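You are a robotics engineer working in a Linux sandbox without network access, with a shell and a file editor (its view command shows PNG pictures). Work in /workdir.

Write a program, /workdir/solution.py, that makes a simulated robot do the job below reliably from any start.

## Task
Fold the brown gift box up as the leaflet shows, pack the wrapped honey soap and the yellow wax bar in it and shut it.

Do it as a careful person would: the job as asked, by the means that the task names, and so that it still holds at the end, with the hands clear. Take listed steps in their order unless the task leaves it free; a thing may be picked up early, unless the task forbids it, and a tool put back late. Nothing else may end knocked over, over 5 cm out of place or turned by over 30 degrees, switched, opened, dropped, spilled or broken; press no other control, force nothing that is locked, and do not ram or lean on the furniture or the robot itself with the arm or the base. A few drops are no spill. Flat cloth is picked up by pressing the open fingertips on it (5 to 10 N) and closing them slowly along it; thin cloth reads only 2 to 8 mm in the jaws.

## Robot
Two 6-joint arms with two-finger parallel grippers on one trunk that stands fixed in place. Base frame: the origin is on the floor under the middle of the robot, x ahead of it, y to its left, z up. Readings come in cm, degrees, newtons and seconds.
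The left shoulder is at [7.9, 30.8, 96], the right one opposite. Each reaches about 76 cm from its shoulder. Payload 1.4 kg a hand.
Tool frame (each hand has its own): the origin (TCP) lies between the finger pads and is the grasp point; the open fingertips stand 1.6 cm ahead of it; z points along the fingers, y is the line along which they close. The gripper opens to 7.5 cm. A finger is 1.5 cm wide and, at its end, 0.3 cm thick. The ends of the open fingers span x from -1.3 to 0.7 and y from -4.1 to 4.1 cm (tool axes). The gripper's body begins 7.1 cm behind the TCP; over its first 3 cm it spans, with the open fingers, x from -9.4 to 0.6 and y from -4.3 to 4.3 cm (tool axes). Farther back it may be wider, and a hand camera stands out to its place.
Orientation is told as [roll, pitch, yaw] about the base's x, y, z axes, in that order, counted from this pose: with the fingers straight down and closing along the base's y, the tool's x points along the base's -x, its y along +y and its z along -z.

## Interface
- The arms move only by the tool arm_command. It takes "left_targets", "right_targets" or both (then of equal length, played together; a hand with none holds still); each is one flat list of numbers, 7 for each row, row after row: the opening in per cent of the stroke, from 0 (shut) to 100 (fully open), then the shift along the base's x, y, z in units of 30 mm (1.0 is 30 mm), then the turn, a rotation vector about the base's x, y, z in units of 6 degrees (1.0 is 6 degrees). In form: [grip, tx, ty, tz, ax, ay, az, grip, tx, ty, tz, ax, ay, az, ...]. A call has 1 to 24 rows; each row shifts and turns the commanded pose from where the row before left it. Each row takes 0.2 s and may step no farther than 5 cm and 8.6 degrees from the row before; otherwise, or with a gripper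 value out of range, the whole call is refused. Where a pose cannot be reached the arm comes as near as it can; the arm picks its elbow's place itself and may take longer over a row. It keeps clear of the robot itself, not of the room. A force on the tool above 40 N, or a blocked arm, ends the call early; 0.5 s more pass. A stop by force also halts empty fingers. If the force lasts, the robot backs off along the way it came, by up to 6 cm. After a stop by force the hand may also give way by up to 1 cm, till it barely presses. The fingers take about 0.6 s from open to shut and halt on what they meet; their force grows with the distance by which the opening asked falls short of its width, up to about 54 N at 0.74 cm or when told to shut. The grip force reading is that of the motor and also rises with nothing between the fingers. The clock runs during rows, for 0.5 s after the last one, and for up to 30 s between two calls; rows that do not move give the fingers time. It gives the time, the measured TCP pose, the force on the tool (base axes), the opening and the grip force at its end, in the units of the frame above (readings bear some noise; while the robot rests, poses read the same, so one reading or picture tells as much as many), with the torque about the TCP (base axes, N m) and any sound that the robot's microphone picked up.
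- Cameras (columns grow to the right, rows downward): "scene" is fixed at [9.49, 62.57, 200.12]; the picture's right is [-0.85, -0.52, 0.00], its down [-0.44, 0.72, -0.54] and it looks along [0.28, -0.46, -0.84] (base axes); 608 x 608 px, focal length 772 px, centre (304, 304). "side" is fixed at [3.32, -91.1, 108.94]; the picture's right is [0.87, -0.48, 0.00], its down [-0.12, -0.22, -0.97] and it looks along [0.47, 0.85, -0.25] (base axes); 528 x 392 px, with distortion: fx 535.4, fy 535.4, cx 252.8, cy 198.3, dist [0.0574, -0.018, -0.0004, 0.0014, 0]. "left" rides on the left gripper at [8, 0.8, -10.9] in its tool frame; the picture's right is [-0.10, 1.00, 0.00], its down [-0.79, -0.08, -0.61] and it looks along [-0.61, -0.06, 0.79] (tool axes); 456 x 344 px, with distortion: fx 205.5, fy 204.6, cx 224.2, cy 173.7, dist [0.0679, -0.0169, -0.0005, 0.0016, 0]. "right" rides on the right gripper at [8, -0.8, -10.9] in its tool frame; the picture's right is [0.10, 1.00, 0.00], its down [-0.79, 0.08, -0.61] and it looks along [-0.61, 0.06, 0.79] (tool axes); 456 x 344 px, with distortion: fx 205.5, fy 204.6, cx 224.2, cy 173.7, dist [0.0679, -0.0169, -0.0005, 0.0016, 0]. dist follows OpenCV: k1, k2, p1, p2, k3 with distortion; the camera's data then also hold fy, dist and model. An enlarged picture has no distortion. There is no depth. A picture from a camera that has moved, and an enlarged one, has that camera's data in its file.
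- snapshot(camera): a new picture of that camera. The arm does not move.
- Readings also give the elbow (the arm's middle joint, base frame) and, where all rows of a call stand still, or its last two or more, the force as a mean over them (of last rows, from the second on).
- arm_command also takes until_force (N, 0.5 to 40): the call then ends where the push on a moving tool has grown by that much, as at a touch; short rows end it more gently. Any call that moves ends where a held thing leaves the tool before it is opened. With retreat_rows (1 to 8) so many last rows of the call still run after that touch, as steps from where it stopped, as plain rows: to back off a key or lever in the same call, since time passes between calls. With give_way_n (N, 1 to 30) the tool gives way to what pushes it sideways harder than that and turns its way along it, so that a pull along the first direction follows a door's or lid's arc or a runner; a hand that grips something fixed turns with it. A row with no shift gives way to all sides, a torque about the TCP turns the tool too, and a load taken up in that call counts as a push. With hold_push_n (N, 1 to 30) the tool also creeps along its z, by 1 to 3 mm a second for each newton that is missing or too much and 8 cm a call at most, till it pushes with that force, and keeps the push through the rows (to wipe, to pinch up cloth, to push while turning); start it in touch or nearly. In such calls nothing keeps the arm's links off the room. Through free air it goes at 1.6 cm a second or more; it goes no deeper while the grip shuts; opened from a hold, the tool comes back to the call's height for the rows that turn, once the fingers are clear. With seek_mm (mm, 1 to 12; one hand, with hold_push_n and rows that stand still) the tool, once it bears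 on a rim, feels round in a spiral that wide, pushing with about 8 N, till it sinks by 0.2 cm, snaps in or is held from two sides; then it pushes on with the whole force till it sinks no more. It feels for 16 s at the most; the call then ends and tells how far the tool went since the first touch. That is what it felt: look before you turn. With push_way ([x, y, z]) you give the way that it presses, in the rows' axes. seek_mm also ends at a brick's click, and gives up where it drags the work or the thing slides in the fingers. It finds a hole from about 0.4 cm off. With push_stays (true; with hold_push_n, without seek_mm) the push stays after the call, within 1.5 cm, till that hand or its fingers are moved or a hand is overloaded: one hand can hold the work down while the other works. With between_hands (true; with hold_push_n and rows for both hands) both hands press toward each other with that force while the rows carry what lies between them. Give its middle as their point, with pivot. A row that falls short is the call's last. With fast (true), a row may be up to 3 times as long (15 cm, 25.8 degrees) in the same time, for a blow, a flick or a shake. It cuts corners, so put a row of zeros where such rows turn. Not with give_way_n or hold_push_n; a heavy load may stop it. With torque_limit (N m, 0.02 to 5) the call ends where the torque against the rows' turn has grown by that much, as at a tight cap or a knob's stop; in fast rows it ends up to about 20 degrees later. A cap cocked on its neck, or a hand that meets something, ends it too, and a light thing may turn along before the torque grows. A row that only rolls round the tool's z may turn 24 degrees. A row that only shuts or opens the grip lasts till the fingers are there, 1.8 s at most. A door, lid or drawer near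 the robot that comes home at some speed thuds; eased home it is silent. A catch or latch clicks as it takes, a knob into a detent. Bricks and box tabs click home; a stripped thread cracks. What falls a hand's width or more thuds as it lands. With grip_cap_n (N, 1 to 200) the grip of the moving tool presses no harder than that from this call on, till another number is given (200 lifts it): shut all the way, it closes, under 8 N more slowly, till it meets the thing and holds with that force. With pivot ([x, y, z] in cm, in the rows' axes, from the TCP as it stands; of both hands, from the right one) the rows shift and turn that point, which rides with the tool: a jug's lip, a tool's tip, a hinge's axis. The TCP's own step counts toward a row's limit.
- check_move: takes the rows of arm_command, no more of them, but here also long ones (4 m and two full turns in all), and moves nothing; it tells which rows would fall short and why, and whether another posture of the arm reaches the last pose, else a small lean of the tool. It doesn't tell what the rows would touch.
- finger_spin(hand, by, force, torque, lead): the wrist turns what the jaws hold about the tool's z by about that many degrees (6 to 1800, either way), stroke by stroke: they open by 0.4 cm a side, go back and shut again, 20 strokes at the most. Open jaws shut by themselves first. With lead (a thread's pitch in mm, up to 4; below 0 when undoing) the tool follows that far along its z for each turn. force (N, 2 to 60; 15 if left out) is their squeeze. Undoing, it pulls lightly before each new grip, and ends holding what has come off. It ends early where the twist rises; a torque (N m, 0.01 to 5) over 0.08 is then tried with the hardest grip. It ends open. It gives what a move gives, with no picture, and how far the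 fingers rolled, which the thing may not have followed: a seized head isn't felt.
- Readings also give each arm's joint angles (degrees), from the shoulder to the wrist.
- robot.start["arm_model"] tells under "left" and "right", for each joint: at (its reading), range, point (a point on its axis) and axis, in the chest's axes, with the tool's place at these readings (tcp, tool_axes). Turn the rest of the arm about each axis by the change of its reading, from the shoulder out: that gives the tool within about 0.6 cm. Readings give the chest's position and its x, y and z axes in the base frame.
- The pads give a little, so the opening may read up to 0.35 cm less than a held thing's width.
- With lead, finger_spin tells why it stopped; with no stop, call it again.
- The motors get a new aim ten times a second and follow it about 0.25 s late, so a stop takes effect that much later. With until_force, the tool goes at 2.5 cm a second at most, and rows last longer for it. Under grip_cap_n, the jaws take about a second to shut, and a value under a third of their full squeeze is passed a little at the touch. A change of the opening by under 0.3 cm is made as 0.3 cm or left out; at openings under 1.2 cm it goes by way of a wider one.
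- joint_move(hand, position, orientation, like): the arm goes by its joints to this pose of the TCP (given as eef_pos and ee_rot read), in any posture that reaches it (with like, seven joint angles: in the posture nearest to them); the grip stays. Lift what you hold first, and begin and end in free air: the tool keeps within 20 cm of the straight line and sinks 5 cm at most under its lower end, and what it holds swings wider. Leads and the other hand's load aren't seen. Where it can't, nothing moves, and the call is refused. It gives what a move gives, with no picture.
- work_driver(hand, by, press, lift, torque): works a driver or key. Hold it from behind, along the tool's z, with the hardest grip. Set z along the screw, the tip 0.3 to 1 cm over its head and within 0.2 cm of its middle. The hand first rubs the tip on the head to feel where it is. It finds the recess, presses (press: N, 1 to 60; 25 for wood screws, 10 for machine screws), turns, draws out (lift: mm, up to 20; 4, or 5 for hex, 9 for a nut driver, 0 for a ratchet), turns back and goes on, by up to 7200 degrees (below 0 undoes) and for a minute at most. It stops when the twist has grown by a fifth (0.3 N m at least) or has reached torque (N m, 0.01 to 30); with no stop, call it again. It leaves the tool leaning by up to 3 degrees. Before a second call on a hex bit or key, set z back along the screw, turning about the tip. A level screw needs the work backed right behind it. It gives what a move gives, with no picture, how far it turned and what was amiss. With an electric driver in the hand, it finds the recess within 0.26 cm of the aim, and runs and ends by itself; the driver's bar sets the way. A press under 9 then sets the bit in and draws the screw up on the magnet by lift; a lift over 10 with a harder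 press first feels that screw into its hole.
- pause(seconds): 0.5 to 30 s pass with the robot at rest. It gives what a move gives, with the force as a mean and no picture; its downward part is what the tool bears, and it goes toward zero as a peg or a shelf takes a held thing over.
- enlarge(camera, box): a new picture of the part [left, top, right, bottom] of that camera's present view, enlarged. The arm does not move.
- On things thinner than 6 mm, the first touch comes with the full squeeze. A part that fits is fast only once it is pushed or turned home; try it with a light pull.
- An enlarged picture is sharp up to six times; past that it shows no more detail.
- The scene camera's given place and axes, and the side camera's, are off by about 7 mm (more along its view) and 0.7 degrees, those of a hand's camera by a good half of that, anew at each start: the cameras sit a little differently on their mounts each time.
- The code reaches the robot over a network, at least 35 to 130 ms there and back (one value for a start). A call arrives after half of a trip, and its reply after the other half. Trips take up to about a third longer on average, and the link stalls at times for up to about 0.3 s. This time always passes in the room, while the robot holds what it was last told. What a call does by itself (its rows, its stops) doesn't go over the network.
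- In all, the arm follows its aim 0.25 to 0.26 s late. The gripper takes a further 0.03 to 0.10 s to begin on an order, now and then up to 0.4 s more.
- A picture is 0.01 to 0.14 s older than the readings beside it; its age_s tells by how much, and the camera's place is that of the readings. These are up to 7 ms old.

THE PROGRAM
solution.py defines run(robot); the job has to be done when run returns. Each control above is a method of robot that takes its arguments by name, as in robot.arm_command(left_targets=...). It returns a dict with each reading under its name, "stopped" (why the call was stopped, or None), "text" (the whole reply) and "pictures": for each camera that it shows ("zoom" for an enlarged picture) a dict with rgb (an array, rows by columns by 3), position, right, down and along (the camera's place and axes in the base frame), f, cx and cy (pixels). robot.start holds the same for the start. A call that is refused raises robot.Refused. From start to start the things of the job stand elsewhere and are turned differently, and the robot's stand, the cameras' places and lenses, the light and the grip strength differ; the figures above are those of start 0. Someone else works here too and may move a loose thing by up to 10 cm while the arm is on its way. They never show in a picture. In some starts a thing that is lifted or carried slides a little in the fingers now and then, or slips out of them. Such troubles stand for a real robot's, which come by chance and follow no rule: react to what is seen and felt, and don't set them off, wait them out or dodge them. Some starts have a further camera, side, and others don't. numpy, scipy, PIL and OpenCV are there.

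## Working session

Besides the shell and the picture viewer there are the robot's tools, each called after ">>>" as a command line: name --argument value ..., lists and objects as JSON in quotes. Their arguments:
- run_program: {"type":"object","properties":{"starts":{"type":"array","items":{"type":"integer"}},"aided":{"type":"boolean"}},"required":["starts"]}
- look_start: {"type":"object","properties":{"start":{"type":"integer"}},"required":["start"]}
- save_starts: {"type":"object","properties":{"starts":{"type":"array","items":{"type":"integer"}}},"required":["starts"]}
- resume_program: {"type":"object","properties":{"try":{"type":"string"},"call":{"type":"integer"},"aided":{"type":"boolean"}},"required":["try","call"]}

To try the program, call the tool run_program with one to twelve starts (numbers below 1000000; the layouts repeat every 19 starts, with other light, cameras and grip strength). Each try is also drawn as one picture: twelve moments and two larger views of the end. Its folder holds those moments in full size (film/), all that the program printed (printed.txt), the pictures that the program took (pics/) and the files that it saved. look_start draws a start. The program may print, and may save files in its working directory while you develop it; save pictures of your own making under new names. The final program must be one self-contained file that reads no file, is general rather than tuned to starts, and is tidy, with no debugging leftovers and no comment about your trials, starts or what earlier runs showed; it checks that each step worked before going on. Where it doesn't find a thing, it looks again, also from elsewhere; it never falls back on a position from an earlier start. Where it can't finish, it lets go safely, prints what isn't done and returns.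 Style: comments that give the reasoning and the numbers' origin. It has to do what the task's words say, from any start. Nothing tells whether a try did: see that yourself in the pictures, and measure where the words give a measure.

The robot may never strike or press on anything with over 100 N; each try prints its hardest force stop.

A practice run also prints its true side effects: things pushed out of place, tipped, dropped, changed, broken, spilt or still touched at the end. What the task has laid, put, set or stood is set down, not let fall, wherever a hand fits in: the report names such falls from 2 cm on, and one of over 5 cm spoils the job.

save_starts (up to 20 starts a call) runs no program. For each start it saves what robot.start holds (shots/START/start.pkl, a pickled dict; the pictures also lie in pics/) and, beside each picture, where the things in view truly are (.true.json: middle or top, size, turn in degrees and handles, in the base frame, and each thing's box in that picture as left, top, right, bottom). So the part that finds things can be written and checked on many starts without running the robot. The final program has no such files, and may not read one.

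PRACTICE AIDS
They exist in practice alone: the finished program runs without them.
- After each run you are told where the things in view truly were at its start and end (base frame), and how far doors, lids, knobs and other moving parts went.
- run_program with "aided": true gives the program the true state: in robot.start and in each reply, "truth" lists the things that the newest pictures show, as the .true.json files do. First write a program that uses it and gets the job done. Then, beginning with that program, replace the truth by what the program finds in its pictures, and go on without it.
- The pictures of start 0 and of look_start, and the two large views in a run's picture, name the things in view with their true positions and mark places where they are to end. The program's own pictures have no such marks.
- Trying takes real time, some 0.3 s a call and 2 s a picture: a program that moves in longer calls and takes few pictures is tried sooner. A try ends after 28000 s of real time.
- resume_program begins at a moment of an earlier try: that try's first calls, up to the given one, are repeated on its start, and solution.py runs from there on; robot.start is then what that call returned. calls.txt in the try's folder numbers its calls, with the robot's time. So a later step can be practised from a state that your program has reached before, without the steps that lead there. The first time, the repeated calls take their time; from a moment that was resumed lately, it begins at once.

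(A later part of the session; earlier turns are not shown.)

View /workdir/pics/top.png

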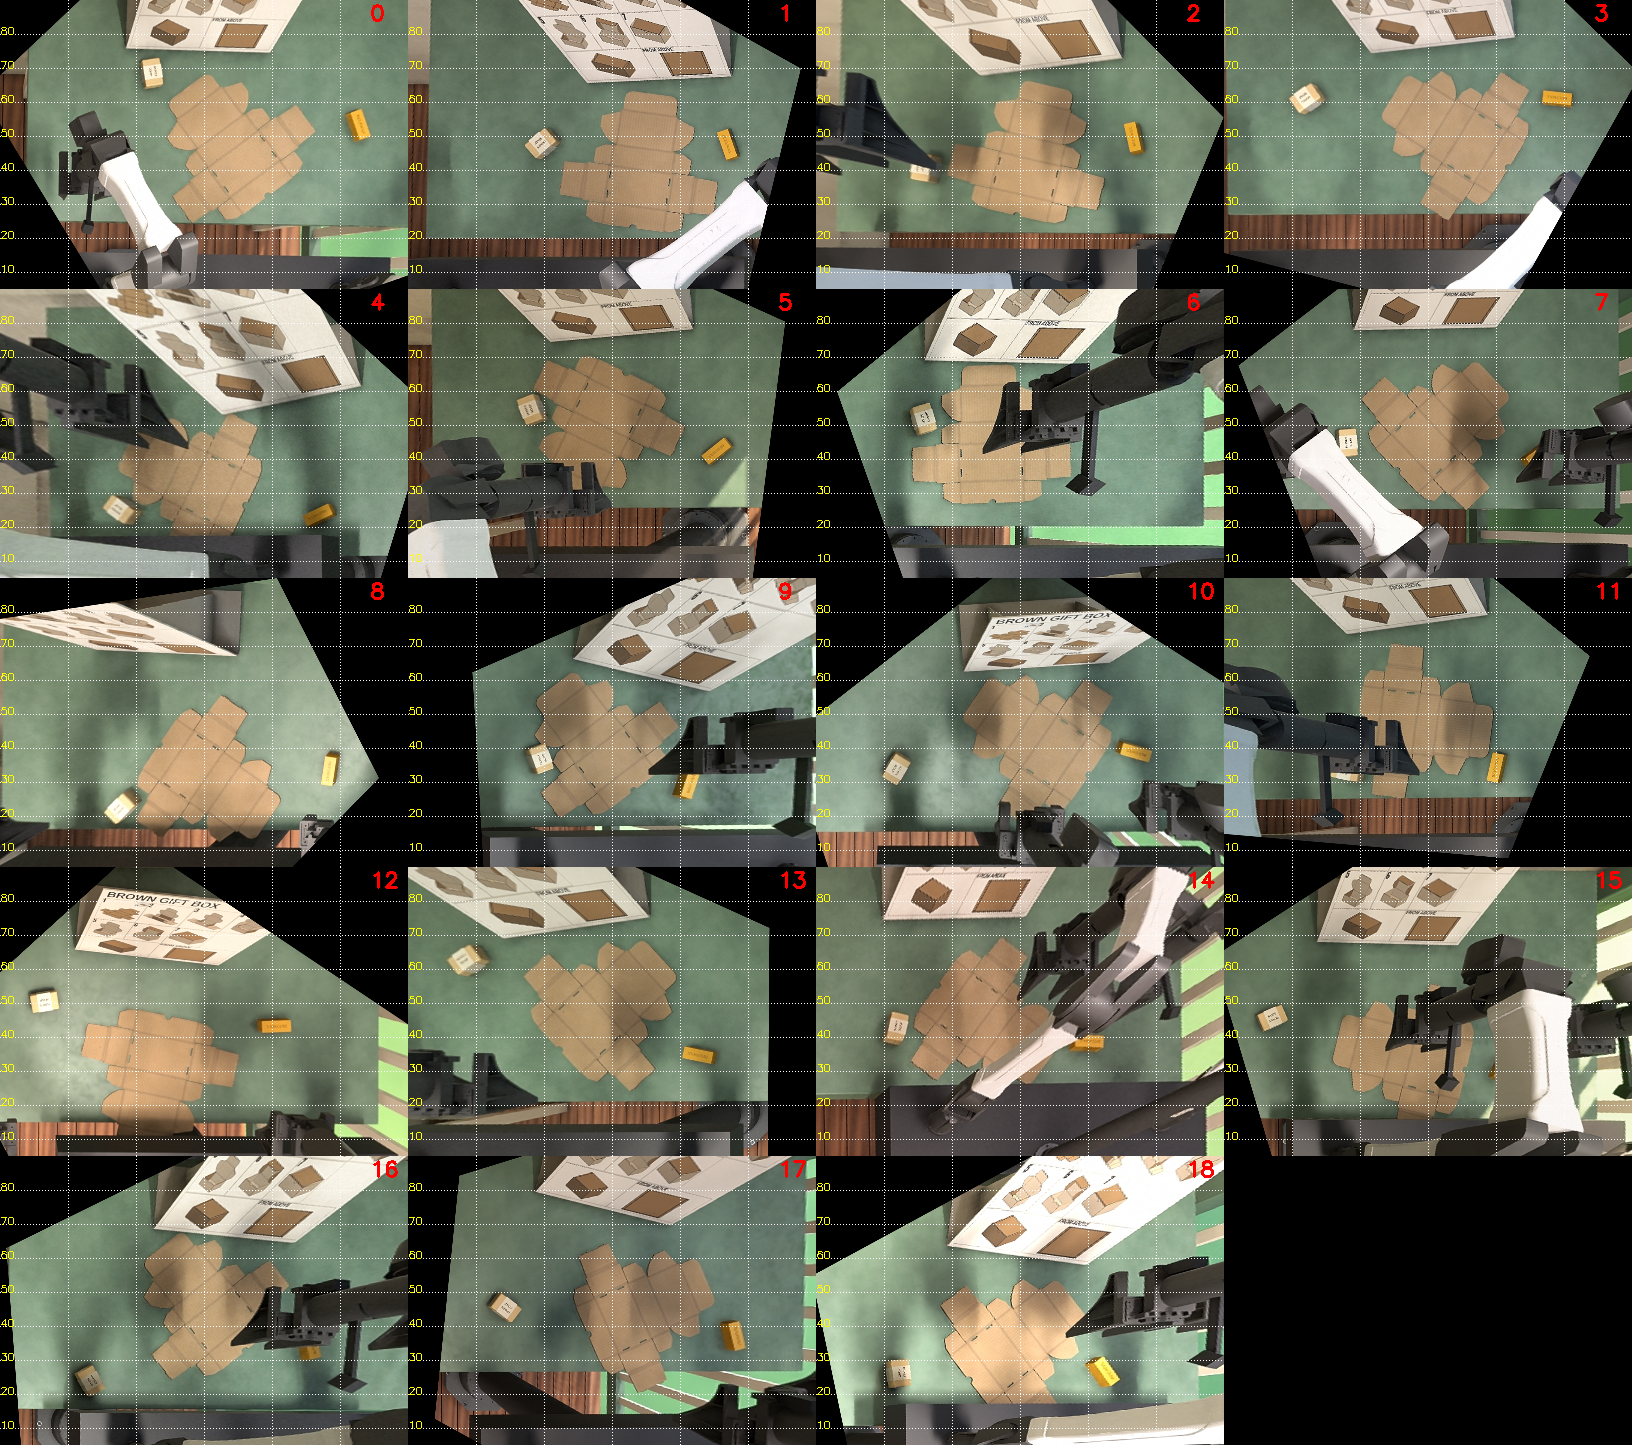

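```bash
cd /workdir; cat > outl.py <<'EOF'
import numpy as np, cv2
from PIL import Image
im=np.array(Image.open('pics/rect.png')).astype(float)
m=((im[...,0]-im[...,1]>12)&(im[...,0]>135)).astype(np.uint8)
m[1040:,:45]=0
poly=np.array([[0,1058],[350,1342],[0,1380]]); cv2.fillPoly(m,[poly],0)
n,l,st,_=cv2.connectedComponentsWithStats(m); k=1+np.argmax(st[1:,4]); m=(l==k).astype(np.uint8)
cs,h=cv2.findContours(m,cv2.RETR_CCOMP,cv2.CHAIN_APPROX_NONE)
slots=[c[:,0].mean(0) for c in cs if 500<cv2.contourArea(c)<2000]
slots=np.array(slots); c0=slots.mean(0); print(slots,c0)
L=slots[slots[:,0]<700].mean(0);R=slots[slots[:,0]>700].mean(0); a=np.arctan2(*(R-L)[::-1]); print(np.degrees(a),np.linalg.norm(R-L)/30)
def tf(p):
    d=(p-c0)/30
    return np.stack([d[:,0]*np.cos(a)+d[:,1]*np.sin(a), -(-d[:,0]*np.sin(a)+d[:,1]*np.cos(a))],1)
for c in cs:
    if cv2.contourArea(c)>500:
        p=tf(cv2.approxPolyDP(c,1.6,True)[:,0].astype(float))
        print(' '.join('(%.2f,%.2f)'%tuple(q) for q in p)); print()
# crease profiles
M=np.array([[np.cos(a),-np.sin(a),0],[np.sin(a),np.cos(a),0]]); M[:,2]=c0-M[:,:2]@[750,930]
r=cv2.warpAffine(im[...,0],M,(1500,1400),flags=cv2.WARP_INVERSE_MAP|cv2.INTER_LINEAR)
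from scipy.signal import find_peaks
from scipy.ndimage import gaussian_filter1d as g
def pk(p,f): 
    p=g(p,1.5)-g(p,20); return [round(f(i),2) for i in find_peaks(-p,height=4,distance=12)[0]]
print('v',pk(r[:,600:900].mean(1),lambda i:(930-i)/30))
for v in (0,-8.5,8.5,17): print('u at',v,pk(r[int(930-v*30-35):int(930-v*30+35)].mean(0),lambda i:(i-750)/30))
EOF
python3 outl.py
python3 - <<'EOF'
import json,pickle,numpy as np
# hinge positions in the box frame, averaged over the starts
from collections import defaultdict
D=defaultdict(list)
for s in range(19):
    seen={}
    for c in ('scene','side','left','right'):
        for t in json.load(open(f'/workdir/shots/{s}/pics/000_{c}.true.json'))['things']: seen[t['name']]=t
    b=seen['brown gift box']; a=np.radians(b['yaw']); U=np.array([np.cos(a),np.sin(a)]);V=np.array([-U[1],U[0]])
    for n,t in seen.items():
        for k in ('pivot','centre','top'):
            if k in t and n.startswith('brown'):
                d=np.array(t[k][:2])-b['centre'][:2]; D[n,k].append([d@U,d@V,t[k][2]])
for k,v in D.items(): print(k,len(v),np.mean(v,0).round(2))
EOF
cat > solution.py <<'EOF'
import numpy as np, time
def run(robot):
    def show(tag,r):
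        print(tag, r['t'], r['left_eef_pos'], r['left_ee_rot'], r['left_contact_force'], r['left_gripper_width'], r['stopped'])
    show('start',robot.start)
    for i in range(3): show('zero',robot.arm_command(left_targets=[100,0,0,0,0,0,0]))
    for i in range(6): show('x+0.3',robot.arm_command(left_targets=[100,0.1,0,0,0,0,0]))
    for i in range(6): show('x-0.3',robot.arm_command(left_targets=[100,-0.1,0,0,0,0,0]))
    for i in range(4): show('z-0.3',robot.arm_command(left_targets=[100,0,0,-0.1,0,0,0]))
    for i in range(4): show('z+0.3',robot.arm_command(left_targets=[100,0,0,0.1,0,0,0]))
    show('x+12 y-30',robot.arm_command(left_targets=[100,0.4,-1,0,0,0,0]*10))
    show('pause',robot.pause(seconds=1))
    for i in range(2): show('zero',robot.arm_command(left_targets=[100,0,0,0,0,0,0]))
    show('z-15',robot.arm_command(left_targets=[0,0,0,-0.5,0,0,0]*10))
    show('pause',robot.pause(seconds=1))
    r=robot.arm_command(left_targets=[0,0,0,-0.1,0,0,0]*24,until_force=3);show('touch',r);print(r['text'])
    for i in range(2): show('zero',robot.arm_command(left_targets=[0,0,0,0,0,0,0]*3))
    for i in range(6): show('z-0.3',robot.arm_command(left_targets=[0,0,0,-0.1,0,0,0]))
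    for i in range(2): show('zero',robot.arm_command(left_targets=[0,0,0,0,0,0,0]*3))
    for i in range(4): show('y-1.5',robot.arm_command(left_targets=[0,0,-0.1,0,0,0,0]*5))
    for i in range(8): show('z+0.3',robot.arm_command(left_targets=[0,0,0,0.1,0,0,0]))
EOF
```

```text
[[ 997.74233129 1073.72392638]
 [ 475.16969697 1063.21818182]
 [1001.31707317  903.        ]
 [ 478.66666667  892.71515152]] [738.22394202 983.16431493]
1.1395234539290278 17.4238298971546
(-22.79,3.69) (-22.78,1.99) (-22.48,1.79) (-22.48,-1.78) (-22.71,-1.91) (-22.80,-2.12) (-22.77,-3.68) (-22.47,-3.91) (-22.49,-4.54) (-22.15,-4.84) (-15.84,-5.11) (-15.80,-5.54) (-10.27,-5.57) (-9.40,-5.42) (-9.13,-5.51) (-9.16,-5.74) (-13.66,-5.77) (-14.02,-6.14) (-14.01,-9.94) (-11.48,-11.36) (-9.18,-11.51) (-9.08,-11.71) (-1.17,-11.72) (-1.08,-11.62) (-0.98,-11.22) (-0.59,-10.81) (0.07,-10.63) (0.51,-10.75) (0.98,-11.21) (1.09,-11.71) (8.96,-11.72) (9.09,-11.52) (11.42,-11.37) (14.03,-9.92) (14.02,-6.15) (13.61,-5.76) (9.04,-5.75) (9.07,-5.48) (9.40,-5.41) (9.94,-5.56) (15.67,-5.55) (15.73,-5.18) (15.83,-5.11) (22.23,-4.85) (22.49,-4.78) (22.48,-3.95) (22.77,-3.68) (22.77,-2.01) (22.50,-1.78) (22.49,1.79) (22.79,2.06) (22.79,3.66) (22.49,3.95) (22.47,4.82) (17.29,5.12) (15.86,5.12) (15.73,5.19) (15.72,5.52) (15.62,5.58) (9.95,5.57) (9.35,5.43) (9.02,5.55) (9.01,5.72) (9.18,5.79) (13.68,5.78) (14.04,6.19) (14.00,9.95) (11.54,11.37) (9.10,11.52) (8.99,11.79) (8.29,11.81) (8.22,11.90) (8.32,12.07) (9.12,12.16) (9.91,12.47) (10.97,13.16) (11.88,14.04) (12.86,15.26) (13.63,16.45) (13.64,19.65) (8.30,21.61) (8.29,22.17) (8.12,22.30) (7.75,22.33) (7.78,25.77) (7.63,26.53) (7.05,27.35) (6.48,27.74) (5.91,27.90) (5.44,27.95) (-5.63,27.93) (-6.36,27.78) (-7.05,27.34) (-7.60,26.56) (-7.76,25.79) (-7.76,22.46) (-7.82,22.29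) (-8.22,22.31) (-8.25,22.21) (-8.35,22.21) (-8.37,21.58) (-13.63,19.67) (-13.64,16.47) (-12.78,15.15) (-11.82,13.97) (-10.87,13.09) (-10.06,12.54) (-9.12,12.16) (-8.38,12.07) (-8.31,11.88) (-8.38,11.81) (-9.01,11.80) (-9.14,11.69) (-9.17,11.53) (-11.47,11.38) (-14.01,9.96) (-14.03,6.16) (-13.62,5.77) (-9.16,5.79) (-9.12,5.53) (-9.45,5.42) (-9.95,5.58) (-15.79,5.56) (-15.78,5.19) (-15.91,5.12) (-22.47,4.83) (-22.49,3.93)

(8.49,-1.69) (8.89,-1.68) (8.96,-1.75) (8.91,-4.02) (8.47,-3.96)

(-8.91,-1.67) (-8.44,-1.73) (-8.50,-4.00) (-8.96,-3.97) (-8.97,-1.84)

(8.51,4.01) (8.95,3.98) (8.93,1.68) (8.53,1.68) (8.46,1.74)

(-8.92,4.00) (-8.45,3.97) (-8.44,1.77) (-8.51,1.67) (-8.98,1.73)

v [np.float64(30.03), np.float64(28.03), np.float64(22.17), np.float64(11.67), np.float64(5.4), np.float64(-5.4), np.float64(-11.83), np.float64(-13.37)]
u at 0 [np.float64(-24.73), np.float64(-22.57), np.float64(-16.37), np.float64(-15.73), np.float64(-9.4), np.float64(9.4), np.float64(15.67), np.float64(16.27), np.float64(22.63)]
u at -8.5 [np.float64(-24.6), np.float64(-19.63), np.float64(-17.53), np.float64(-14.13), np.float64(-9.1), np.float64(8.97), np.float64(14.17)]
u at 8.5 [np.float64(-23.97), np.float64(-14.13), np.float64(-8.97), np.float64(8.93), np.float64(14.2)]
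u at 17 [np.float64(-23.17), np.float64(-13.73), np.float64(-8.2), np.float64(8.17), np.float64(13.8)]
('brown gift box', 'centre') 19 [ 0.   0.  74.1]
('brown gift box inside', 'top') 19 [-1.00e-02  4.00e-01  7.43e+01]
('brown gift box left inner wall', 'pivot') 10 [-1.632e+01  2.000e-02  7.410e+01]
('brown gift box left inner wall', 'centre') 10 [-1.942e+01  1.000e-02  7.410e+01]
('brown gift box right front ear', 'pivot') 16 [ 9.  -8.6 74.1]
('brown gift box right front ear', 'centre') 16 [11.38 -8.38 74.1 ]
('brown gift box left wall top', 'pivot') 12 [-15.64  -0.    74.1 ]
('brown gift box left wall top', 'centre') 12 [-15.98   0.    74.1 ]
('brown gift box left lid wing', 'pivot') 11 [-8.2  16.79 74.1 ]
('brown gift box left lid wing', 'centre') 11 [-10.52  16.97  74.1 ]
('brown gift box right inner wall', 'pivot') 9 [1.631e+01 5.000e-02 7.410e+01]
('brown gift box right inner wall', 'centre') 9 [1.942e+01 6.000e-02 7.410e+01]
('brown gift box right wall top', 'pivot') 13 [1.563e+01 2.000e-02 7.410e+01]
('brown gift box right wall top', 'centre') 13 [1.598e+01 4.000e-02 7.410e+01]
('brown gift box right outer wall', 'pivot') 14 [9.33e+00 1.00e-02 7.41e+01]
('brown gift box right outer wall', 'centre') 14 [1.25e+01 1.00e-02 7.41e+01]
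('brown gift box left front ear', 'pivot') 15 [-8.98 -8.65 74.1 ]
('brown gift box left front ear', 'centre') 15 [-11.38  -8.43  74.1 ]
('brown gift box right back ear', 'pivot') 13 [ 8.95  8.62 74.1 ]
('brown gift box right back ear', 'centre') 13 [11.34  8.41 74.1 ]
('brown gift box left outer wall', 'pivot') 14 [-9.33e+00 -1.00e-02  7.41e+01]
('brown gift box left outer wall', 'centre') 14 [-1.251e+01 -2.000e-02  7.410e+01]
('brown gift box front wall', 'pivot') 17 [ 1.00e-02 -5.40e+00  7.41e+01]
('brown gift box front wall', 'centre') 17 [ 2.00e-02 -8.52e+00  7.41e+01]
('brown gift box left back ear', 'pivot') 15 [-9.03  8.6  74.1 ]
('brown gift box left back ear', 'centre') 15 [-11.41   8.38  74.1 ]
('brown gift box back wall', 'pivot') 16 [-2.00e-02  5.40e+00  7.41e+01]
('brown gift box back wall', 'centre') 16 [-3.00e-02  8.56e+00  7.41e+01]
('brown gift box lid', 'pivot') 14 [-1.000e-02  1.169e+01  7.410e+01]
('brown gift box lid', 'centre') 14 [-3.000e-02  1.694e+01  7.410e+01]
('brown gift box tuck flap', 'pivot') 8 [-5.000e-02  2.216e+01  7.410e+01]
('brown gift box tuck flap', 'centre') 8 [-4.000e-02  2.498e+01  7.410e+01]
('brown gift box right lid wing', 'pivot') 11 [ 8.14 16.8  74.1 ]
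('brown gift box right lid wing', 'centre') 11 [10.47 16.99 74.1 ]
```

>>> run_program --starts '[1]' --aided true

```text
start 1: the program ran to its end; ended at 51 s after 52 calls; force stops 0; side effects: none; picture: runs/004_start1/film.png
truly, at the start (base frame, cm): brown gift box middle [35.6, -8.9, 74.1], turned -98.0 degrees; wrapped honey soap middle [48.4, 18.2, 75.0], turned 131.0 degrees; brown gift box inside top [36.0, -9.0, 74.3], turned -98.0 degrees; yellow wax bar middle [48.1, -35.0, 74.8], turned -161.0 degrees; brown gift box right inner wall middle [33.0, -28.2, 74.1], turned to 0.0 degrees (shut 90.0, open 0.0); brown gift box left inner wall middle [38.2, 10.3, 74.1], turned to 0.0 degrees (shut 90.0, open 0.0); brown gift box right wall top middle [33.4, -24.8, 74.1], turned to 0.0 degrees (shut 90.0, open 0.0); brown gift box left wall top middle [37.7, 6.9, 74.1], turned to 0.0 degrees (shut 90.0, open 0.0); brown gift box right outer wall middle [33.9, -21.3, 74.1], turned to -0.0 degrees (shut 90.0, open 0.0); brown gift box left front ear middle [28.8, 3.5, 74.1], turned to -0.0 degrees (shut 90.0, open 0.0); brown gift box right front ear middle [25.7, -19.1, 74.1], turned to -0.0 degrees (shut 90.0, open 0.0); brown gift box right back ear middle [42.4, -21.3, 74.1], turned to 0.0 degrees (shut 90.0, open 0.0); brown gift box left outer wall middle [37.3, 3.5, 74.1], turned to -0.0 degrees (shut 90.0, open 0.0)
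truly, at the end (base frame, cm): brown gift box middle [35.6, -8.9, 74.1], turned -98.0 degrees; wrapped honey soap middle [48.4, 18.2, 75.0], turned 131.0 degrees; brown gift box inside top [36.0, -9.0, 74.3], turned -98.0 degrees; yellow wax bar middle [48.1, -35.0, 74.8], turned -161.0 degrees; brown gift box left wall top middle [37.7, 6.9, 74.1], turned to 0.0 degrees (shut 90.0, open 0.0); brown gift box left outer wall middle [37.3, 3.5, 74.1], turned to -0.0 degrees (shut 90.0, open 0.0); brown gift box left inner wall middle [38.2, 10.3, 74.1], turned to 0.0 degrees (shut 90.0, open 0.0); brown gift box left back ear middle [45.4, 1.2, 74.1], turned to 0.0 degrees (shut 90.0, open 0.0); brown gift box left front ear middle [28.8, 3.5, 74.1], turned to -0.0 degrees (shut 90.0, open 0.0); brown gift box left lid wing middle [53.8, -0.8, 74.1], turned to 0.0 degrees (shut 90.0, open 0.0); brown gift box back wall middle [44.1, -10.1, 74.1], turned to -0.0 degrees (shut 90.0, open 0.0); brown gift box front wall middle [27.1, -7.8, 74.1], turned to 0.0 degrees (shut 90.0, open 0.0); brown gift box lid middle [52.4, -11.2, 74.1], turned to -0.0 degrees (shut 90.0, open 0.0); brown gift box tuck flap middle [60.3, -12.3, 74.1], turned to -0.0 degrees (shut 90.0, open 0.0); brown gift box right back ear middle [42.4, -21.3, 74.1], turned to 0.0 degrees (shut 90.0, open 0.0); brown gift box right outer wall middle [33.9, -21.3, 74.1], turned to -0.0 degrees (shut 90.0, open 0.0)
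truly, parts that move: brown gift box right inner wall turns from 90 (shut) to 0 (open) degrees: 0 at the start, 0 to 0 on the way, 0 at the end; brown gift box left inner wall turns from 90 (shut) to 0 (open) degrees: 0 at the start, 0 to 0 on the way, 0 at the end; brown gift box right wall top turns from 90 (shut) to 0 (open) degrees: 0 at the start, 0 to 0 on the way, 0 at the end; brown gift box left wall top turns from 90 (shut) to 0 (open) degrees: 0 at the start, 0 to 0 on the way, 0 at the end; brown gift box right outer wall turns from 90 (shut) to 0 (open) degrees: -0 at the start, -0 to -0 on the way, -0 at the end; brown gift box left front ear turns from 90 (shut) to 0 (open) degrees: -0 at the start, -0 to -0 on the way, -0 at the end; brown gift box right front ear turns from 90 (shut) to 0 (open) degrees: -0 at the start, -0 to -0 on the way, -0 at the end; brown gift box right back ear turns from 90 (shut) to 0 (open) degrees: 0 at the start, 0 to 0 on the way, 0 at the end
ee_rot: [0.1, 0.3, 0.2]
left_contact_force: [0.7, -1.0, -0.4]
left_torque: [-0.01, 0.01, 0.02]
left_gripper_width: 0.0
left_grip_force: 41.6
left_joint angles: [24.6, 45.9, 0.0, 83.3, 51.1, 90.0, 24.8]
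left_elbow: [25.09, 21.31, 114.41]
right_eef_pos: [27.44, -58.03, 95.28]
right_ee_rot: [-1.3, 0.4, -0.1]
right_contact_force: [-1.0, -0.5, -0.1]
right_torque: [-0.02, 0.02, 0.01]
right_gripper_width: 7.51
right_grip_force: 0.0
right_joint angles: [-46.8, 23.7, 0.0, 82.1, 73.5, 91.2, -46.8]
right_elbow: [14.61, -39.2, 120.2]
left joints allow a turn about the tool's z of: [150.0, -90.0]
chest position: [-0.01, 0.01, 96.01]
chest axes: [[1.0, 0.0, 0.0], [0.0, 1.0, 0.0], [0.0, 0.0, 1.0]]
stopped in row 4 (left hand): the force on the tool changed by as much as was asked; the commanded pose now lies on the row's line, as far along as the tool got
zero 30.5 [41.23, 11.88, 79.61] [0.4, 0.4, 0.1] [-1.3, 0.4, 0.3] 0.0 None
zero 31.6 [41.24, 11.88, 79.61] [0.4, 0.3, 0.1] [-0.8, 0.3, -0.3] 0.0 None
z-0.3 32.4 [41.32, 11.87, 79.54] [0.4, 0.2, 0.2] [-3.2, 1.4, 0.0] 0.0 None
z-0.3 33.2 [41.27, 11.87, 79.39] [0.4, 0.3, 0.2] [-0.9, -0.8, 0.9] 0.0 None
z-0.3 34.0 [41.35, 11.82, 79.08] [0.3, 0.1, 0.1] [-0.5, 0.8, 1.0] 0.0 None
z-0.3 34.8 [41.35, 11.81, 78.77] [0.3, 0.1, 0.1] [-0.2, -0.8, 0.7] 0.0 None
z-0.3 35.5 [41.44, 11.89, 78.45] [0.3, 0.1, 0.2] [-0.8, -0.4, 2.1] 0.0 None
z-0.3 36.3 [41.35, 11.87, 78.21] [0.3, 0.1, 0.2] [0.0, -0.1, 0.4] 0.0 None
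zero 37.5 [41.35, 11.87, 78.21] [0.3, 0.1, 0.2] [-0.3, 0.3, 0.3] 0.0 None
zero 38.7 [41.35, 11.88, 78.21] [0.3, 0.1, 0.2] [-0.3, -0.6, 1.3] 0.0 None
y-1.5 40.3 [41.36, 10.45, 78.07] [0.3, 0.0, 0.0] [-2.7, 2.7, 0.2] 0.0 None
y-1.5 41.9 [41.39, 8.99, 78.07] [0.2, 0.0, 0.0] [-3.0, 1.1, 0.3] 0.0 None
y-1.5 43.5 [41.28, 7.49, 78.02] [0.2, 0.0, 0.0] [-1.7, 1.8, 1.8] 0.0 None
y-1.5 45.0 [41.33, 5.97, 78.01] [0.2, 0.1, 0.0] [-2.2, 2.0, 0.2] 0.0 None
z+0.3 45.8 [41.29, 6.01, 78.14] [0.3, 0.2, 0.0] [-0.4, 0.6, -0.1] 0.0 None
z+0.3 46.6 [41.22, 6.0, 78.25] [0.5, 0.5, 0.1] [-5.6, 2.8, -0.3] 0.0 None
z+0.3 47.4 [41.09, 6.05, 78.38] [0.6, 0.8, 0.1] [-0.1, 0.7, -0.9] 0.0 None
z+0.3 48.2 [41.1, 5.97, 78.68] [0.6, 0.7, 0.0] [-3.1, 1.3, -0.6] 0.0 None
z+0.3 48.9 [41.08, 6.06, 78.81] [0.7, 0.8, 0.1] [-0.1, -0.5, -0.8] 0.0 None
z+0.3 49.7 [41.11, 6.03, 79.2] [0.7, 0.8, 0.1] [1.5, -0.2, -1.5] 0.0 None
z+0.3 50.5 [41.12, 6.01, 79.53] [0.6, 0.7, 0.1] [-0.2, 0.0, -1.0] 0.0 None
z+0.3 51.3 [41.13, 5.99, 79.88] [0.7, 0.8, 0.1] [-0.5, -0.1, -0.8] 0.0 None
```

```bash
cd /workdir; cat $(ls -d runs/* | tail -1)/printed.txt
```

```text
start 0.0 [29.23, 41.89, 95.02] [0.4, 0.3, 0.1] [-0.6, -0.1, -1.0] 7.51 None
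zero 0.8 [29.23, 41.89, 95.02] [0.5, 0.3, 0.1] [0.5, -0.6, 0.3] 7.51 None
zero 1.6 [29.23, 41.89, 95.02] [0.5, 0.3, 0.1] [0.2, 0.0, -0.2] 7.51 None
zero 2.3 [29.23, 41.89, 95.02] [0.5, 0.3, 0.1] [0.2, 0.0, -0.3] 7.51 None
x+0.3 3.1 [29.42, 41.91, 95.01] [0.5, 0.3, 0.1] [-1.3, -2.1, -1.2] 7.51 None
x+0.3 3.9 [29.71, 41.91, 95.01] [0.5, 0.3, 0.1] [-3.5, -0.9, -0.8] 7.51 None
x+0.3 4.7 [30.03, 41.9, 94.97] [0.5, 0.3, 0.1] [-2.0, -1.1, -1.1] 7.51 None
x+0.3 5.5 [30.38, 41.96, 94.97] [0.5, 0.2, 0.1] [-1.6, -0.4, -0.6] 7.51 None
x+0.3 6.2 [30.66, 41.9, 94.93] [0.5, 0.2, 0.1] [-2.1, -0.9, -0.9] 7.51 None
x+0.3 7.0 [31.04, 42.01, 95.02] [0.5, 0.1, 0.1] [-1.6, -0.4, -1.3] 7.51 None
x-0.3 7.8 [30.87, 41.98, 94.93] [0.5, 0.3, 0.1] [1.9, 1.0, 1.3] 7.51 None
x-0.3 8.6 [30.54, 41.93, 94.99] [0.4, 0.3, 0.2] [1.8, -0.2, 1.7] 7.51 None
x-0.3 9.4 [30.29, 41.9, 95.02] [0.5, 0.3, 0.2] [3.6, 1.4, 1.4] 7.51 None
x-0.3 10.2 [29.84, 41.83, 94.95] [0.4, 0.5, 0.2] [3.5, 1.1, 0.4] 7.51 None
x-0.3 10.9 [29.64, 41.84, 95.04] [0.4, 0.5, 0.2] [1.7, 0.6, -0.2] 7.51 None
x-0.3 11.7 [29.33, 41.87, 95.01] [0.4, 0.5, 0.2] [2.1, 0.6, 0.9] 7.51 None
z-0.3 12.5 [29.19, 41.8, 94.74] [0.3, 0.6, 0.2] [1.5, 0.6, 0.6] 7.51 None
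z-0.3 13.3 [29.23, 41.82, 94.48] [0.4, 0.5, 0.2] [1.0, -0.2, 1.4] 7.51 None
z-0.3 14.1 [29.22, 41.8, 94.2] [0.4, 0.4, 0.1] [1.0, 0.5, 1.9] 7.51 None
z-0.3 14.8 [29.15, 41.86, 93.86] [0.4, 0.4, 0.2] [1.1, -0.3, 1.0] 7.51 None
z+0.3 15.6 [29.15, 41.85, 93.96] [0.4, 0.5, 0.2] [-2.2, -1.1, -0.2] 7.51 None
z+0.3 16.4 [29.21, 41.92, 94.26] [0.4, 0.3, 0.2] [-0.3, -0.3, -1.0] 7.51 None
z+0.3 17.2 [29.25, 41.89, 94.51] [0.4, 0.4, 0.1] [-0.5, -0.2, -0.6] 7.51 None
z+0.3 18.0 [29.14, 41.85, 94.69] [0.3, 0.6, 0.1] [-0.3, 0.3, 0.3] 7.51 None
x+12 y-30 20.6 [41.17, 11.85, 95.02] [0.0, 0.3, 0.0] [-7.5, 4.0, -4.0] 7.51 None
pause 22.1 [41.22, 11.82, 95.03] [-0.1, 0.1, 0.0] [-1.8, 1.7, -0.2] 7.51 None
zero 22.9 [41.22, 11.82, 95.03] [-0.1, 0.1, 0.0] [-2.1, 0.7, -0.4] 7.51 None
zero 23.7 [41.22, 11.82, 95.03] [-0.1, 0.1, 0.0] [-2.5, 1.8, -1.6] 7.51 None
z-15 26.3 [41.3, 11.83, 80.27] [0.1, 0.2, 0.2] [1.0, -0.9, 1.4] 0.0 None
pause 27.9 [41.29, 11.84, 80.29] [0.1, 0.2, 0.2] [0.1, -0.3, 0.4] 0.0 None
touch 29.3 [41.24, 11.8, 79.54] [0.1, 0.3, 0.2] [0.7, -1.0, -0.4] 0.0 stopped in row 4 (left hand): the force on the tool changed by as much as was asked; the commanded pose now lies on the row's line, as far along as the tool got
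t: 29.3
left_eef_pos: [41.24, 11.8, 79.54]
left_ee_rot: [0.1, 0.3, 0.2]
left_contact_force: [0.7, -1.0, -0.4]
left_torque: [-0.01, 0.01, 0.02]
left_gripper_width: 0.0
left_grip_force: 41.6
left_joint angles: [24.6, 45.9, 0.0, 83.3, 51.1, 90.0, 24.8]
left_elbow: [25.09, 21.31, 114.41]
right_eef_pos: [27.44, -58.03, 95.28]
right_ee_rot: [-1.3, 0.4, -0.1]
right_contact_force: [-1.0, -0.5, -0.1]
right_torque: [-0.02, 0.02, 0.01]
right_gripper_width: 7.51
right_grip_force: 0.0
right_joint angles: [-46.8, 23.7, 0.0, 82.1, 73.5, 91.2, -46.8]
right_elbow: [14.61, -39.2, 120.2]
left joints allow a turn about the tool's z of: [150.0, -90.0]
chest position: [-0.01, 0.01, 96.01]
chest axes: [[1.0, 0.0, 0.0], [0.0, 1.0, 0.0], [0.0, 0.0, 1.0]]
stopped in row 4 (left hand): the force on the tool changed by as much as was asked; the commanded pose now lies on the row's line, as far along as the tool got
zero 30.5 [41.23, 11.88, 79.61] [0.4, 0.4, 0.1] [-1.3, 0.4, 0.3] 0.0 None
zero 31.6 [41.24, 11.88, 79.61] [0.4, 0.3, 0.1] [-0.8, 0.3, -0.3] 0.0 None
z-0.3 32.4 [41.32, 11.87, 79.54] [0.4, 0.2, 0.2] [-3.2, 1.4, 0.0] 0.0 None
z-0.3 33.2 [41.27, 11.87, 79.39] [0.4, 0.3, 0.2] [-0.9, -0.8, 0.9] 0.0 None
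z-0.3 34.0 [41.35, 11.82, 79.08] [0.3, 0.1, 0.1] [-0.5, 0.8, 1.0] 0.0 None
z-0.3 34.8 [41.35, 11.81, 78.77] [0.3, 0.1, 0.1] [-0.2, -0.8, 0.7] 0.0 None
z-0.3 35.5 [41.44, 11.89, 78.45] [0.3, 0.1, 0.2] [-0.8, -0.4, 2.1] 0.0 None
z-0.3 36.3 [41.35, 11.87, 78.21] [0.3, 0.1, 0.2] [0.0, -0.1, 0.4] 0.0 None
zero 37.5 [41.35, 11.87, 78.21] [0.3, 0.1, 0.2] [-0.3, 0.3, 0.3] 0.0 None
zero 38.7 [41.35, 11.88, 78.21] [0.3, 0.1, 0.2] [-0.3, -0.6, 1.3] 0.0 None
y-1.5 40.3 [41.36, 10.45, 78.07] [0.3, 0.0, 0.0] [-2.7, 2.7, 0.2] 0.0 None
y-1.5 41.9 [41.39, 8.99, 78.07] [0.2, 0.0, 0.0] [-3.0, 1.1, 0.3] 0.0 None
y-1.5 43.5 [41.28, 7.49, 78.02] [0.2, 0.0, 0.0] [-1.7, 1.8, 1.8] 0.0 None
y-1.5 45.0 [41.33, 5.97, 78.01] [0.2, 0.1, 0.0] [-2.2, 2.0, 0.2] 0.0 None
z+0.3 45.8 [41.29, 6.01, 78.14] [0.3, 0.2, 0.0] [-0.4, 0.6, -0.1] 0.0 None
z+0.3 46.6 [41.22, 6.0, 78.25] [0.5, 0.5, 0.1] [-5.6, 2.8, -0.3] 0.0 None
z+0.3 47.4 [41.09, 6.05, 78.38] [0.6, 0.8, 0.1] [-0.1, 0.7, -0.9] 0.0 None
z+0.3 48.2 [41.1, 5.97, 78.68] [0.6, 0.7, 0.0] [-3.1, 1.3, -0.6] 0.0 None
z+0.3 48.9 [41.08, 6.06, 78.81] [0.7, 0.8, 0.1] [-0.1, -0.5, -0.8] 0.0 None
z+0.3 49.7 [41.11, 6.03, 79.2] [0.7, 0.8, 0.1] [1.5, -0.2, -1.5] 0.0 None
z+0.3 50.5 [41.12, 6.01, 79.53] [0.6, 0.7, 0.1] [-0.2, 0.0, -1.0] 0.0 None
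z+0.3 51.3 [41.13, 5.99, 79.88] [0.7, 0.8, 0.1] [-0.5, -0.1, -0.8] 0.0 None
```

```bash
mkdir -p /workdir/src /workdir/exp; cd /workdir; cat > src/lib0.py <<'EOF'
import numpy as np, cv2, pickle, time
from scipy.spatial.transform import Rotation as Rot
DOWN = np.diag([-1.0, 1.0, -1.0])
X,Y,Z=np.eye(3)
def rot(axis,deg):
    a=np.asarray(axis,float); return Rot.from_rotvec(a/np.linalg.norm(a)*np.radians(deg)).as_matrix()
def unit(v):
    v=np.asarray(v,float); return v/np.linalg.norm(v)
def axes(z,x):
    z=unit(z); x=np.asarray(x,float); x=unit(x-z*(x@z)); return np.stack([x,np.cross(z,x),z],1)
LOG=[]
def log(*a):
    s=' '.join(str(np.round(x,2).tolist()) if isinstance(x,(np.ndarray,float,list,tuple)) else str(x) for x in a)
    with open('log.txt','a') as f: f.write(s+'\n')
class Rig:
    def __init__(s,robot):
        s.robot=robot; s.r=robot.start; s.cmd={}; s.grip={}; s.n=0; s.pics={}
        for h in ('left','right'):
            s.cmd[h]=s.pose(h); s.grip[h]=min(100,s.r[h+'_gripper_width']/7.5*100)
    def pose(s,h):
        return np.array(s.r[h+'_eef_pos'],float), Rot.from_euler('xyz',s.r[h+'_ee_rot'],degrees=True).as_matrix()@DOWN
    def play(s,paths,**kw):
        """paths: hand -> list of (p,R,grip), one per row"""
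        n=max(len(v) for v in paths.values())
        for a in range(0,n,24):
            args={}
            for h,path in paths.items():
                path=list(path)+[path[-1]]*(n-len(path)); rows=[]; p0,R0=s.cmd[h]
                for p,R,g in path[a:a+24]:
                    rows+=[float(g),*((p-p0)/3),*(Rot.from_matrix(R@R0.T).as_rotvec(degrees=True)/6)]
                    p0,R0=np.array(p,float),R
                s.cmd[h]=(p0,R0); s.grip[h]=g; args[h+'_targets']=[float(x) for x in rows]
            s.r=s.robot.arm_command(**args,**kw); s.n+=1
            extra=[l for l in s.r['text'].split('\n') if not l.startswith(('t:','left_','right_','chest','left joints','right joints'))]
            if extra: log('  >>',' | '.join(extra))
            if s.r['stopped']:
                for h in paths: s.cmd[h]=s.pose(h)
                return False
        return True
    def line(s,h,wps,step=3.0,deg=8.0,start=None):
        out=[]; p0,R0=s.cmd[h]; g0=s.grip[h]
        for w in wps:
            p=np.array(w[0],float); R=w[1] if len(w)>1 and w[1] is not None else R0; g=w[2] if len(w)>2 else g0
            rv=Rot.from_matrix(R@R0.T).as_rotvec()
            n=max(1,int(np.ceil(max(np.linalg.norm(p-p0)/step,np.degrees(np.linalg.norm(rv))/deg))))
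            for i in range(1,n+1):
                out.append((p0+(p-p0)*i/n,Rot.from_rotvec(rv*i/n).as_matrix()@R0,g))
            p0,R0,g0=p,R,g
        return out
    def go(s,step=3.0,deg=8.0,opt={},**wps):
        return s.play({h:s.line(h,w,step,deg) for h,w in wps.items()},**opt)
    def show(s,tag,h):
        p,R=s.pose(h)
        log(tag,h,'n',s.n,'t',s.r['t'],'p',p,'err',p-s.cmd[h][0],'rerr',Rot.from_matrix(R@s.cmd[h][1].T).as_rotvec(degrees=True),'F',s.r[h+'_contact_force'],'w',s.r[h+'_gripper_width'])
    def snap(s,name,cam,box=None):
        r=s.robot.snapshot(camera=cam) if box is None else s.robot.enlarge(camera=cam,box=[int(b) for b in box]); s.n+=1
        p=dict(list(r['pictures'].values())[0]); p['truth']=r.get('truth'); p['read']={k:v for k,v in s.r.items() if k.startswith(('left_','right_'))}
        s.pics[name]=p; return p
    def zoom(s,name,cam,P,half):
        c=s.robot.start['pictures'][cam]; q=proj(c,np.array(P,float)); r=half*c['f']/np.linalg.norm(np.array(P)-c['position'])
        return s.snap(name,cam,[q[0]-r,q[1]-r,q[0]+r,q[1]+r])
    def save(s):
        pickle.dump(s.pics,open('pics.pkl','wb'))
def proj(c,P):
    d=P-c['position']; z=d@c['along']; x=d@c['right']/z; y=d@c['down']/z
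    if 'dist' in c:
        k1,k2,p1,p2,k3=c['dist']; r2=x*x+y*y; k=1+r2*(k1+r2*(k2+r2*k3))
        x,y=x*k+2*p1*x*y+p2*(r2+2*x*x),y*k+p1*(r2+2*y*y)+2*p2*x*y
    return np.stack([c['cx']+c['f']*x,c['cy']+c.get('fy',c['f'])*y],-1)
EOF
cat > mk.sh <<'EOF'
#!/bin/bash
cat src/lib0.py "$@" > solution.py
EOF
chmod +x mk.sh
cat > sheet.py <<'EOF'
import sys,glob,pickle,numpy as np,cv2
from PIL import Image
# usage: sheet.py run|last cols size [names...]
run=sys.argv[1]
d=sorted(glob.glob('runs/*'))[-1] if run=='last' else sorted(glob.glob('runs/%s*'%run))[-1]
P=pickle.load(open(d+'/pics.pkl','rb')); cols=int(sys.argv[2]); S=int(sys.argv[3])
names=[n for n in P if len(sys.argv)==4 or any(n.startswith(a) for a in sys.argv[4:])]
T=[]
for n in names:
    im=P[n]['rgb']; h,w=im.shape[:2]; im=cv2.resize(im,(S,int(h*S/w)),interpolation=cv2.INTER_AREA)
    cv2.putText(im,n,(3,16),0,0.55,(255,255,0),2); T.append(im)
rows=[]
for i in range(0,len(T),cols):
    r=T[i:i+cols]; H=max(t.shape[0] for t in r); row=np.zeros((H,S*cols,3),np.uint8)
    for j,t in enumerate(r): row[:t.shape[0],j*S:(j+1)*S]=t
    rows.append(row)
Image.fromarray(np.vstack(rows)).save('pics/sheet.png'); print(d,len(T))
EOF
cat > exp/e1.py <<'EOF'
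def run(robot):
    g=Rig(robot); c=robot.start['pictures']['side']
    P=np.array([36,-30,106.]); v=P-c['position']; a=np.degrees(np.arctan2(v[1],v[0]))
    g.go(right=[(P,rot(Z,a-90)@DOWN,100)]); g.zoom('y','side',P+[0,0,8],22); g.zoom('y2','side',P+[3,-2,3],7.5); g.zoom('y3','side',P,2.6)
    g.go(right=[(P,rot(Z,a)@DOWN,100)]); g.zoom('x','side',P+[0,0,8],22); g.zoom('x2','side',P+[0,0,3],7.5)
    g.go(right=[(P,None,0)]*4); g.zoom('xc','side',P+[0,0,3],7.5); g.zoom('xc3','side',P,2.6); g.snap('cam','right')
    g.save()
EOF
./mk.sh exp/e1.py
```

```text
(no output)
```

>>> run_program --starts '[0]'

```text
start 0: the program crashed; ended at 2 s after 2 calls; force stops 0; side effects: none; picture: runs/005_start0/film.png
truly, at the start (base frame, cm): brown gift box middle [43.5, -10.7, 74.1], turned -52.0 degrees; wrapped honey soap middle [69.2, 17.1, 75.0], turned -170.0 degrees; brown gift box inside top [43.8, -10.4, 74.3], turned -52.0 degrees; yellow wax bar middle [55.1, -43.3, 74.8], turned -160.0 degrees; brown gift box left inner wall middle [31.7, 4.7, 74.1], turned to 0.0 degrees (shut 90.0, open 0.0); brown gift box right front ear middle [43.8, -24.8, 74.1], turned to -0.0 degrees (shut 90.0, open 0.0); brown gift box left wall top middle [33.8, 2.0, 74.1], turned to 0.0 degrees (shut 90.0, open 0.0); brown gift box left lid wing middle [50.6, 8.0, 74.1], turned to 0.0 degrees (shut 90.0, open 0.0)
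truly, at the end (base frame, cm): brown gift box middle [43.5, -10.7, 74.1], turned -52.0 degrees; wrapped honey soap middle [69.2, 17.1, 75.0], turned -170.0 degrees; brown gift box inside top [43.8, -10.4, 74.3], turned -52.0 degrees; yellow wax bar middle [55.1, -43.3, 74.8], turned -160.0 degrees; brown gift box right front ear middle [43.8, -24.8, 74.1], turned to -0.0 degrees (shut 90.0, open 0.0); brown gift box front wall middle [36.8, -15.8, 74.1], turned to 0.0 degrees (shut 90.0, open 0.0); brown gift box right wall top middle [53.3, -23.3, 74.1], turned to 0.0 degrees (shut 90.0, open 0.0); brown gift box right outer wall middle [51.1, -20.6, 74.1], turned to -0.0 degrees (shut 90.0, open 0.0); brown gift box right inner wall middle [55.3, -26.1, 74.1], turned to 0.0 degrees (shut 90.0, open 0.0); brown gift box left inner wall middle [31.7, 4.7, 74.1], turned to 0.0 degrees (shut 90.0, open 0.0); brown gift box left front ear middle [29.9, -6.8, 74.1], turned to -0.0 degrees (shut 90.0, open 0.0); brown gift box left wall top middle [33.8, 2.0, 74.1], turned to 0.0 degrees (shut 90.0, open 0.0); brown gift box left lid wing middle [50.6, 8.0, 74.1], turned to 0.0 degrees (shut 90.0, open 0.0)
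truly, parts that move: brown gift box left inner wall turns from 90 (shut) to 0 (open) degrees: 0 at the start, 0 to 0 on the way, 0 at the end; brown gift box right front ear turns from 90 (shut) to 0 (open) degrees: -0 at the start, -0 to -0 on the way, -0 at the end; brown gift box left wall top turns from 90 (shut) to 0 (open) degrees: 0 at the start, 0 to 0 on the way, 0 at the end; brown gift box left lid wing turns from 90 (shut) to 0 (open) degrees: 0 at the start, 0 to 0 on the way, 0 at the end; brown gift box front wall turns from 90 (shut) to 0 (open) degrees: 0 at the start, 0 to 0 on the way, 0 at the end; brown gift box right wall top turns from 90 (shut) to 0 (open) degrees: 0 at the start, 0 to 0 on the way, 0 at the end; brown gift box right outer wall turns from 90 (shut) to 0 (open) degrees: -0 at the start, -0 to -0 on the way, -0 at the end; brown gift box right inner wall turns from 90 (shut) to 0 (open) degrees: 0 at the start, 0 to 0 on the way, 0 at the end
Traceback (most recent call last):
  File "solution.py", line 73, in run
    g.go(right=[(P,rot(Z,a-90)@DOWN,100)]); g.zoom('y','side',P+[0,0,8],22); g.zoom('y2','side',P+[3,-2,3],7.5); g.zoom('y3','side',P,2.6)
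                                            ~~~~~~^^^^^^^^^^^^^^^^^^^^^^^^^
  File "solution.py", line 61, in zoom
    return s.snap(name,cam,[q[0]-r,q[1]-r,q[0]+r,q[1]+r])
           ~~~~~~^^^^^^^^^^^^^^^^^^^^^^^^^^^^^^^^^^^^^^^^
  File "solution.py", line 56, in snap
    r=s.robot.snapshot(camera=cam) if box is None else s.robot.enlarge(camera=cam,box=[int(b) for b in box]); s.n+=1
                                                       ~~~~~~~~~~~~~~~^^^^^^^^^^^^^^^^^^^^^^^^^^^^^^^^^^^^^^
Refused: -155 is not a number from 0 to 392
```

```bash
cd /workdir; cat > gm.py <<'EOF'
import glob,pickle,numpy as np,cv2,sys
exec(open('src/lib0.py').read())
from PIL import Image
P=pickle.load(open(sorted(glob.glob('runs/*'))[-1]+'/pics.pkl','rb'))
def rect(n,ax,off,lo,hi,zl,zh,S):
    p=P[n]; t=np.array(p['read']['right_eef_pos']); R=Rot.from_euler('xyz',p['read']['right_ee_rot'],degrees=True).as_matrix()@DOWN
    a,z=np.meshgrid(np.arange(lo,hi,1/S),np.arange(zl,zh,1/S)); L=np.zeros(a.shape+(3,)); L[...,ax]=a; L[...,1-ax]=off; L[...,2]=z
    q=proj(p,t+L@R.T).astype(np.float32)-.5; im=cv2.remap(p['rgb'],q[...,0],q[...,1],cv2.INTER_CUBIC)
    im=(255*(im/255.)**0.6).astype(np.uint8); st=1 if S>25 else 5
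    for k in range(int(np.ceil(lo)),int(hi)):
        if k%st==0: im[::4,int((k-lo)*S)]=(255,0,0); cv2.putText(im,str(k),(int((k-lo)*S),10),0,0.4,(0,0,255),1)
    for k in range(int(np.ceil(zl)),int(zh)):
        if k%st==0: im[int((k-zl)*S),::4]=(255,0,0); cv2.putText(im,str(k),(0,int((k-zl)*S)),0,0.4,(0,0,255),1)
    return im
A=np.hstack([rect('y',0,0,-15,15,-30,5,14),rect('x',1,-3,-15,15,-30,5,14)])
B=np.hstack([rect('y2',0,-3.8,-11,3,-10,4,40),rect('x2',1,0,-7,7,-10,4,40),rect('xc',1,0,-5,5,-10,4,40)])
W=np.zeros((A.shape[0]+B.shape[0],B.shape[1],3),np.uint8); W[:A.shape[0],:A.shape[1]]=A; W[A.shape[0]:]=B
c=P['cam']['rgb']; W[:c.shape[0],900:900+c.shape[1]]=c
Image.fromarray(W).save('pics/sheet.png')
EOF
python3 gm.py
```

```text
Traceback (most recent call last):
  File "/workdir/gm.py", line 4, in <module>
    P=pickle.load(open(sorted(glob.glob('runs/*'))[-1]+'/pics.pkl','rb'))
                  ~~~~^^^^^^^^^^^^^^^^^^^^^^^^^^^^^^^^^^^^^^^^^^^^^^^^^^
FileNotFoundError: [Errno 2] No such file or directory: 'runs/005_start0/pics.pkl'
```

View /workdir/pics/sheet.png

```text
The path /workdir/pics/sheet.png does not exist. Please provide a valid path.
```

```bash
cd /workdir; python3 - <<'EOF'
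s=open('src/lib0.py').read()
s=s.replace("return s.snap(name,cam,[q[0]-r,q[1]-r,q[0]+r,q[1]+r])","H,W=c['rgb'].shape[:2]; r=min(r,H/2); q=np.clip(q,r,[W-r,H-r])\n        return s.snap(name,cam,[q[0]-r,q[1]-r,q[0]+r,q[1]+r])")
open('src/lib0.py','w').write(s)
EOF
sed -i 's/36,-30,106\./36,-25,89./' exp/e1.py; ./mk.sh exp/e1.py
```

```text
(no output)
```

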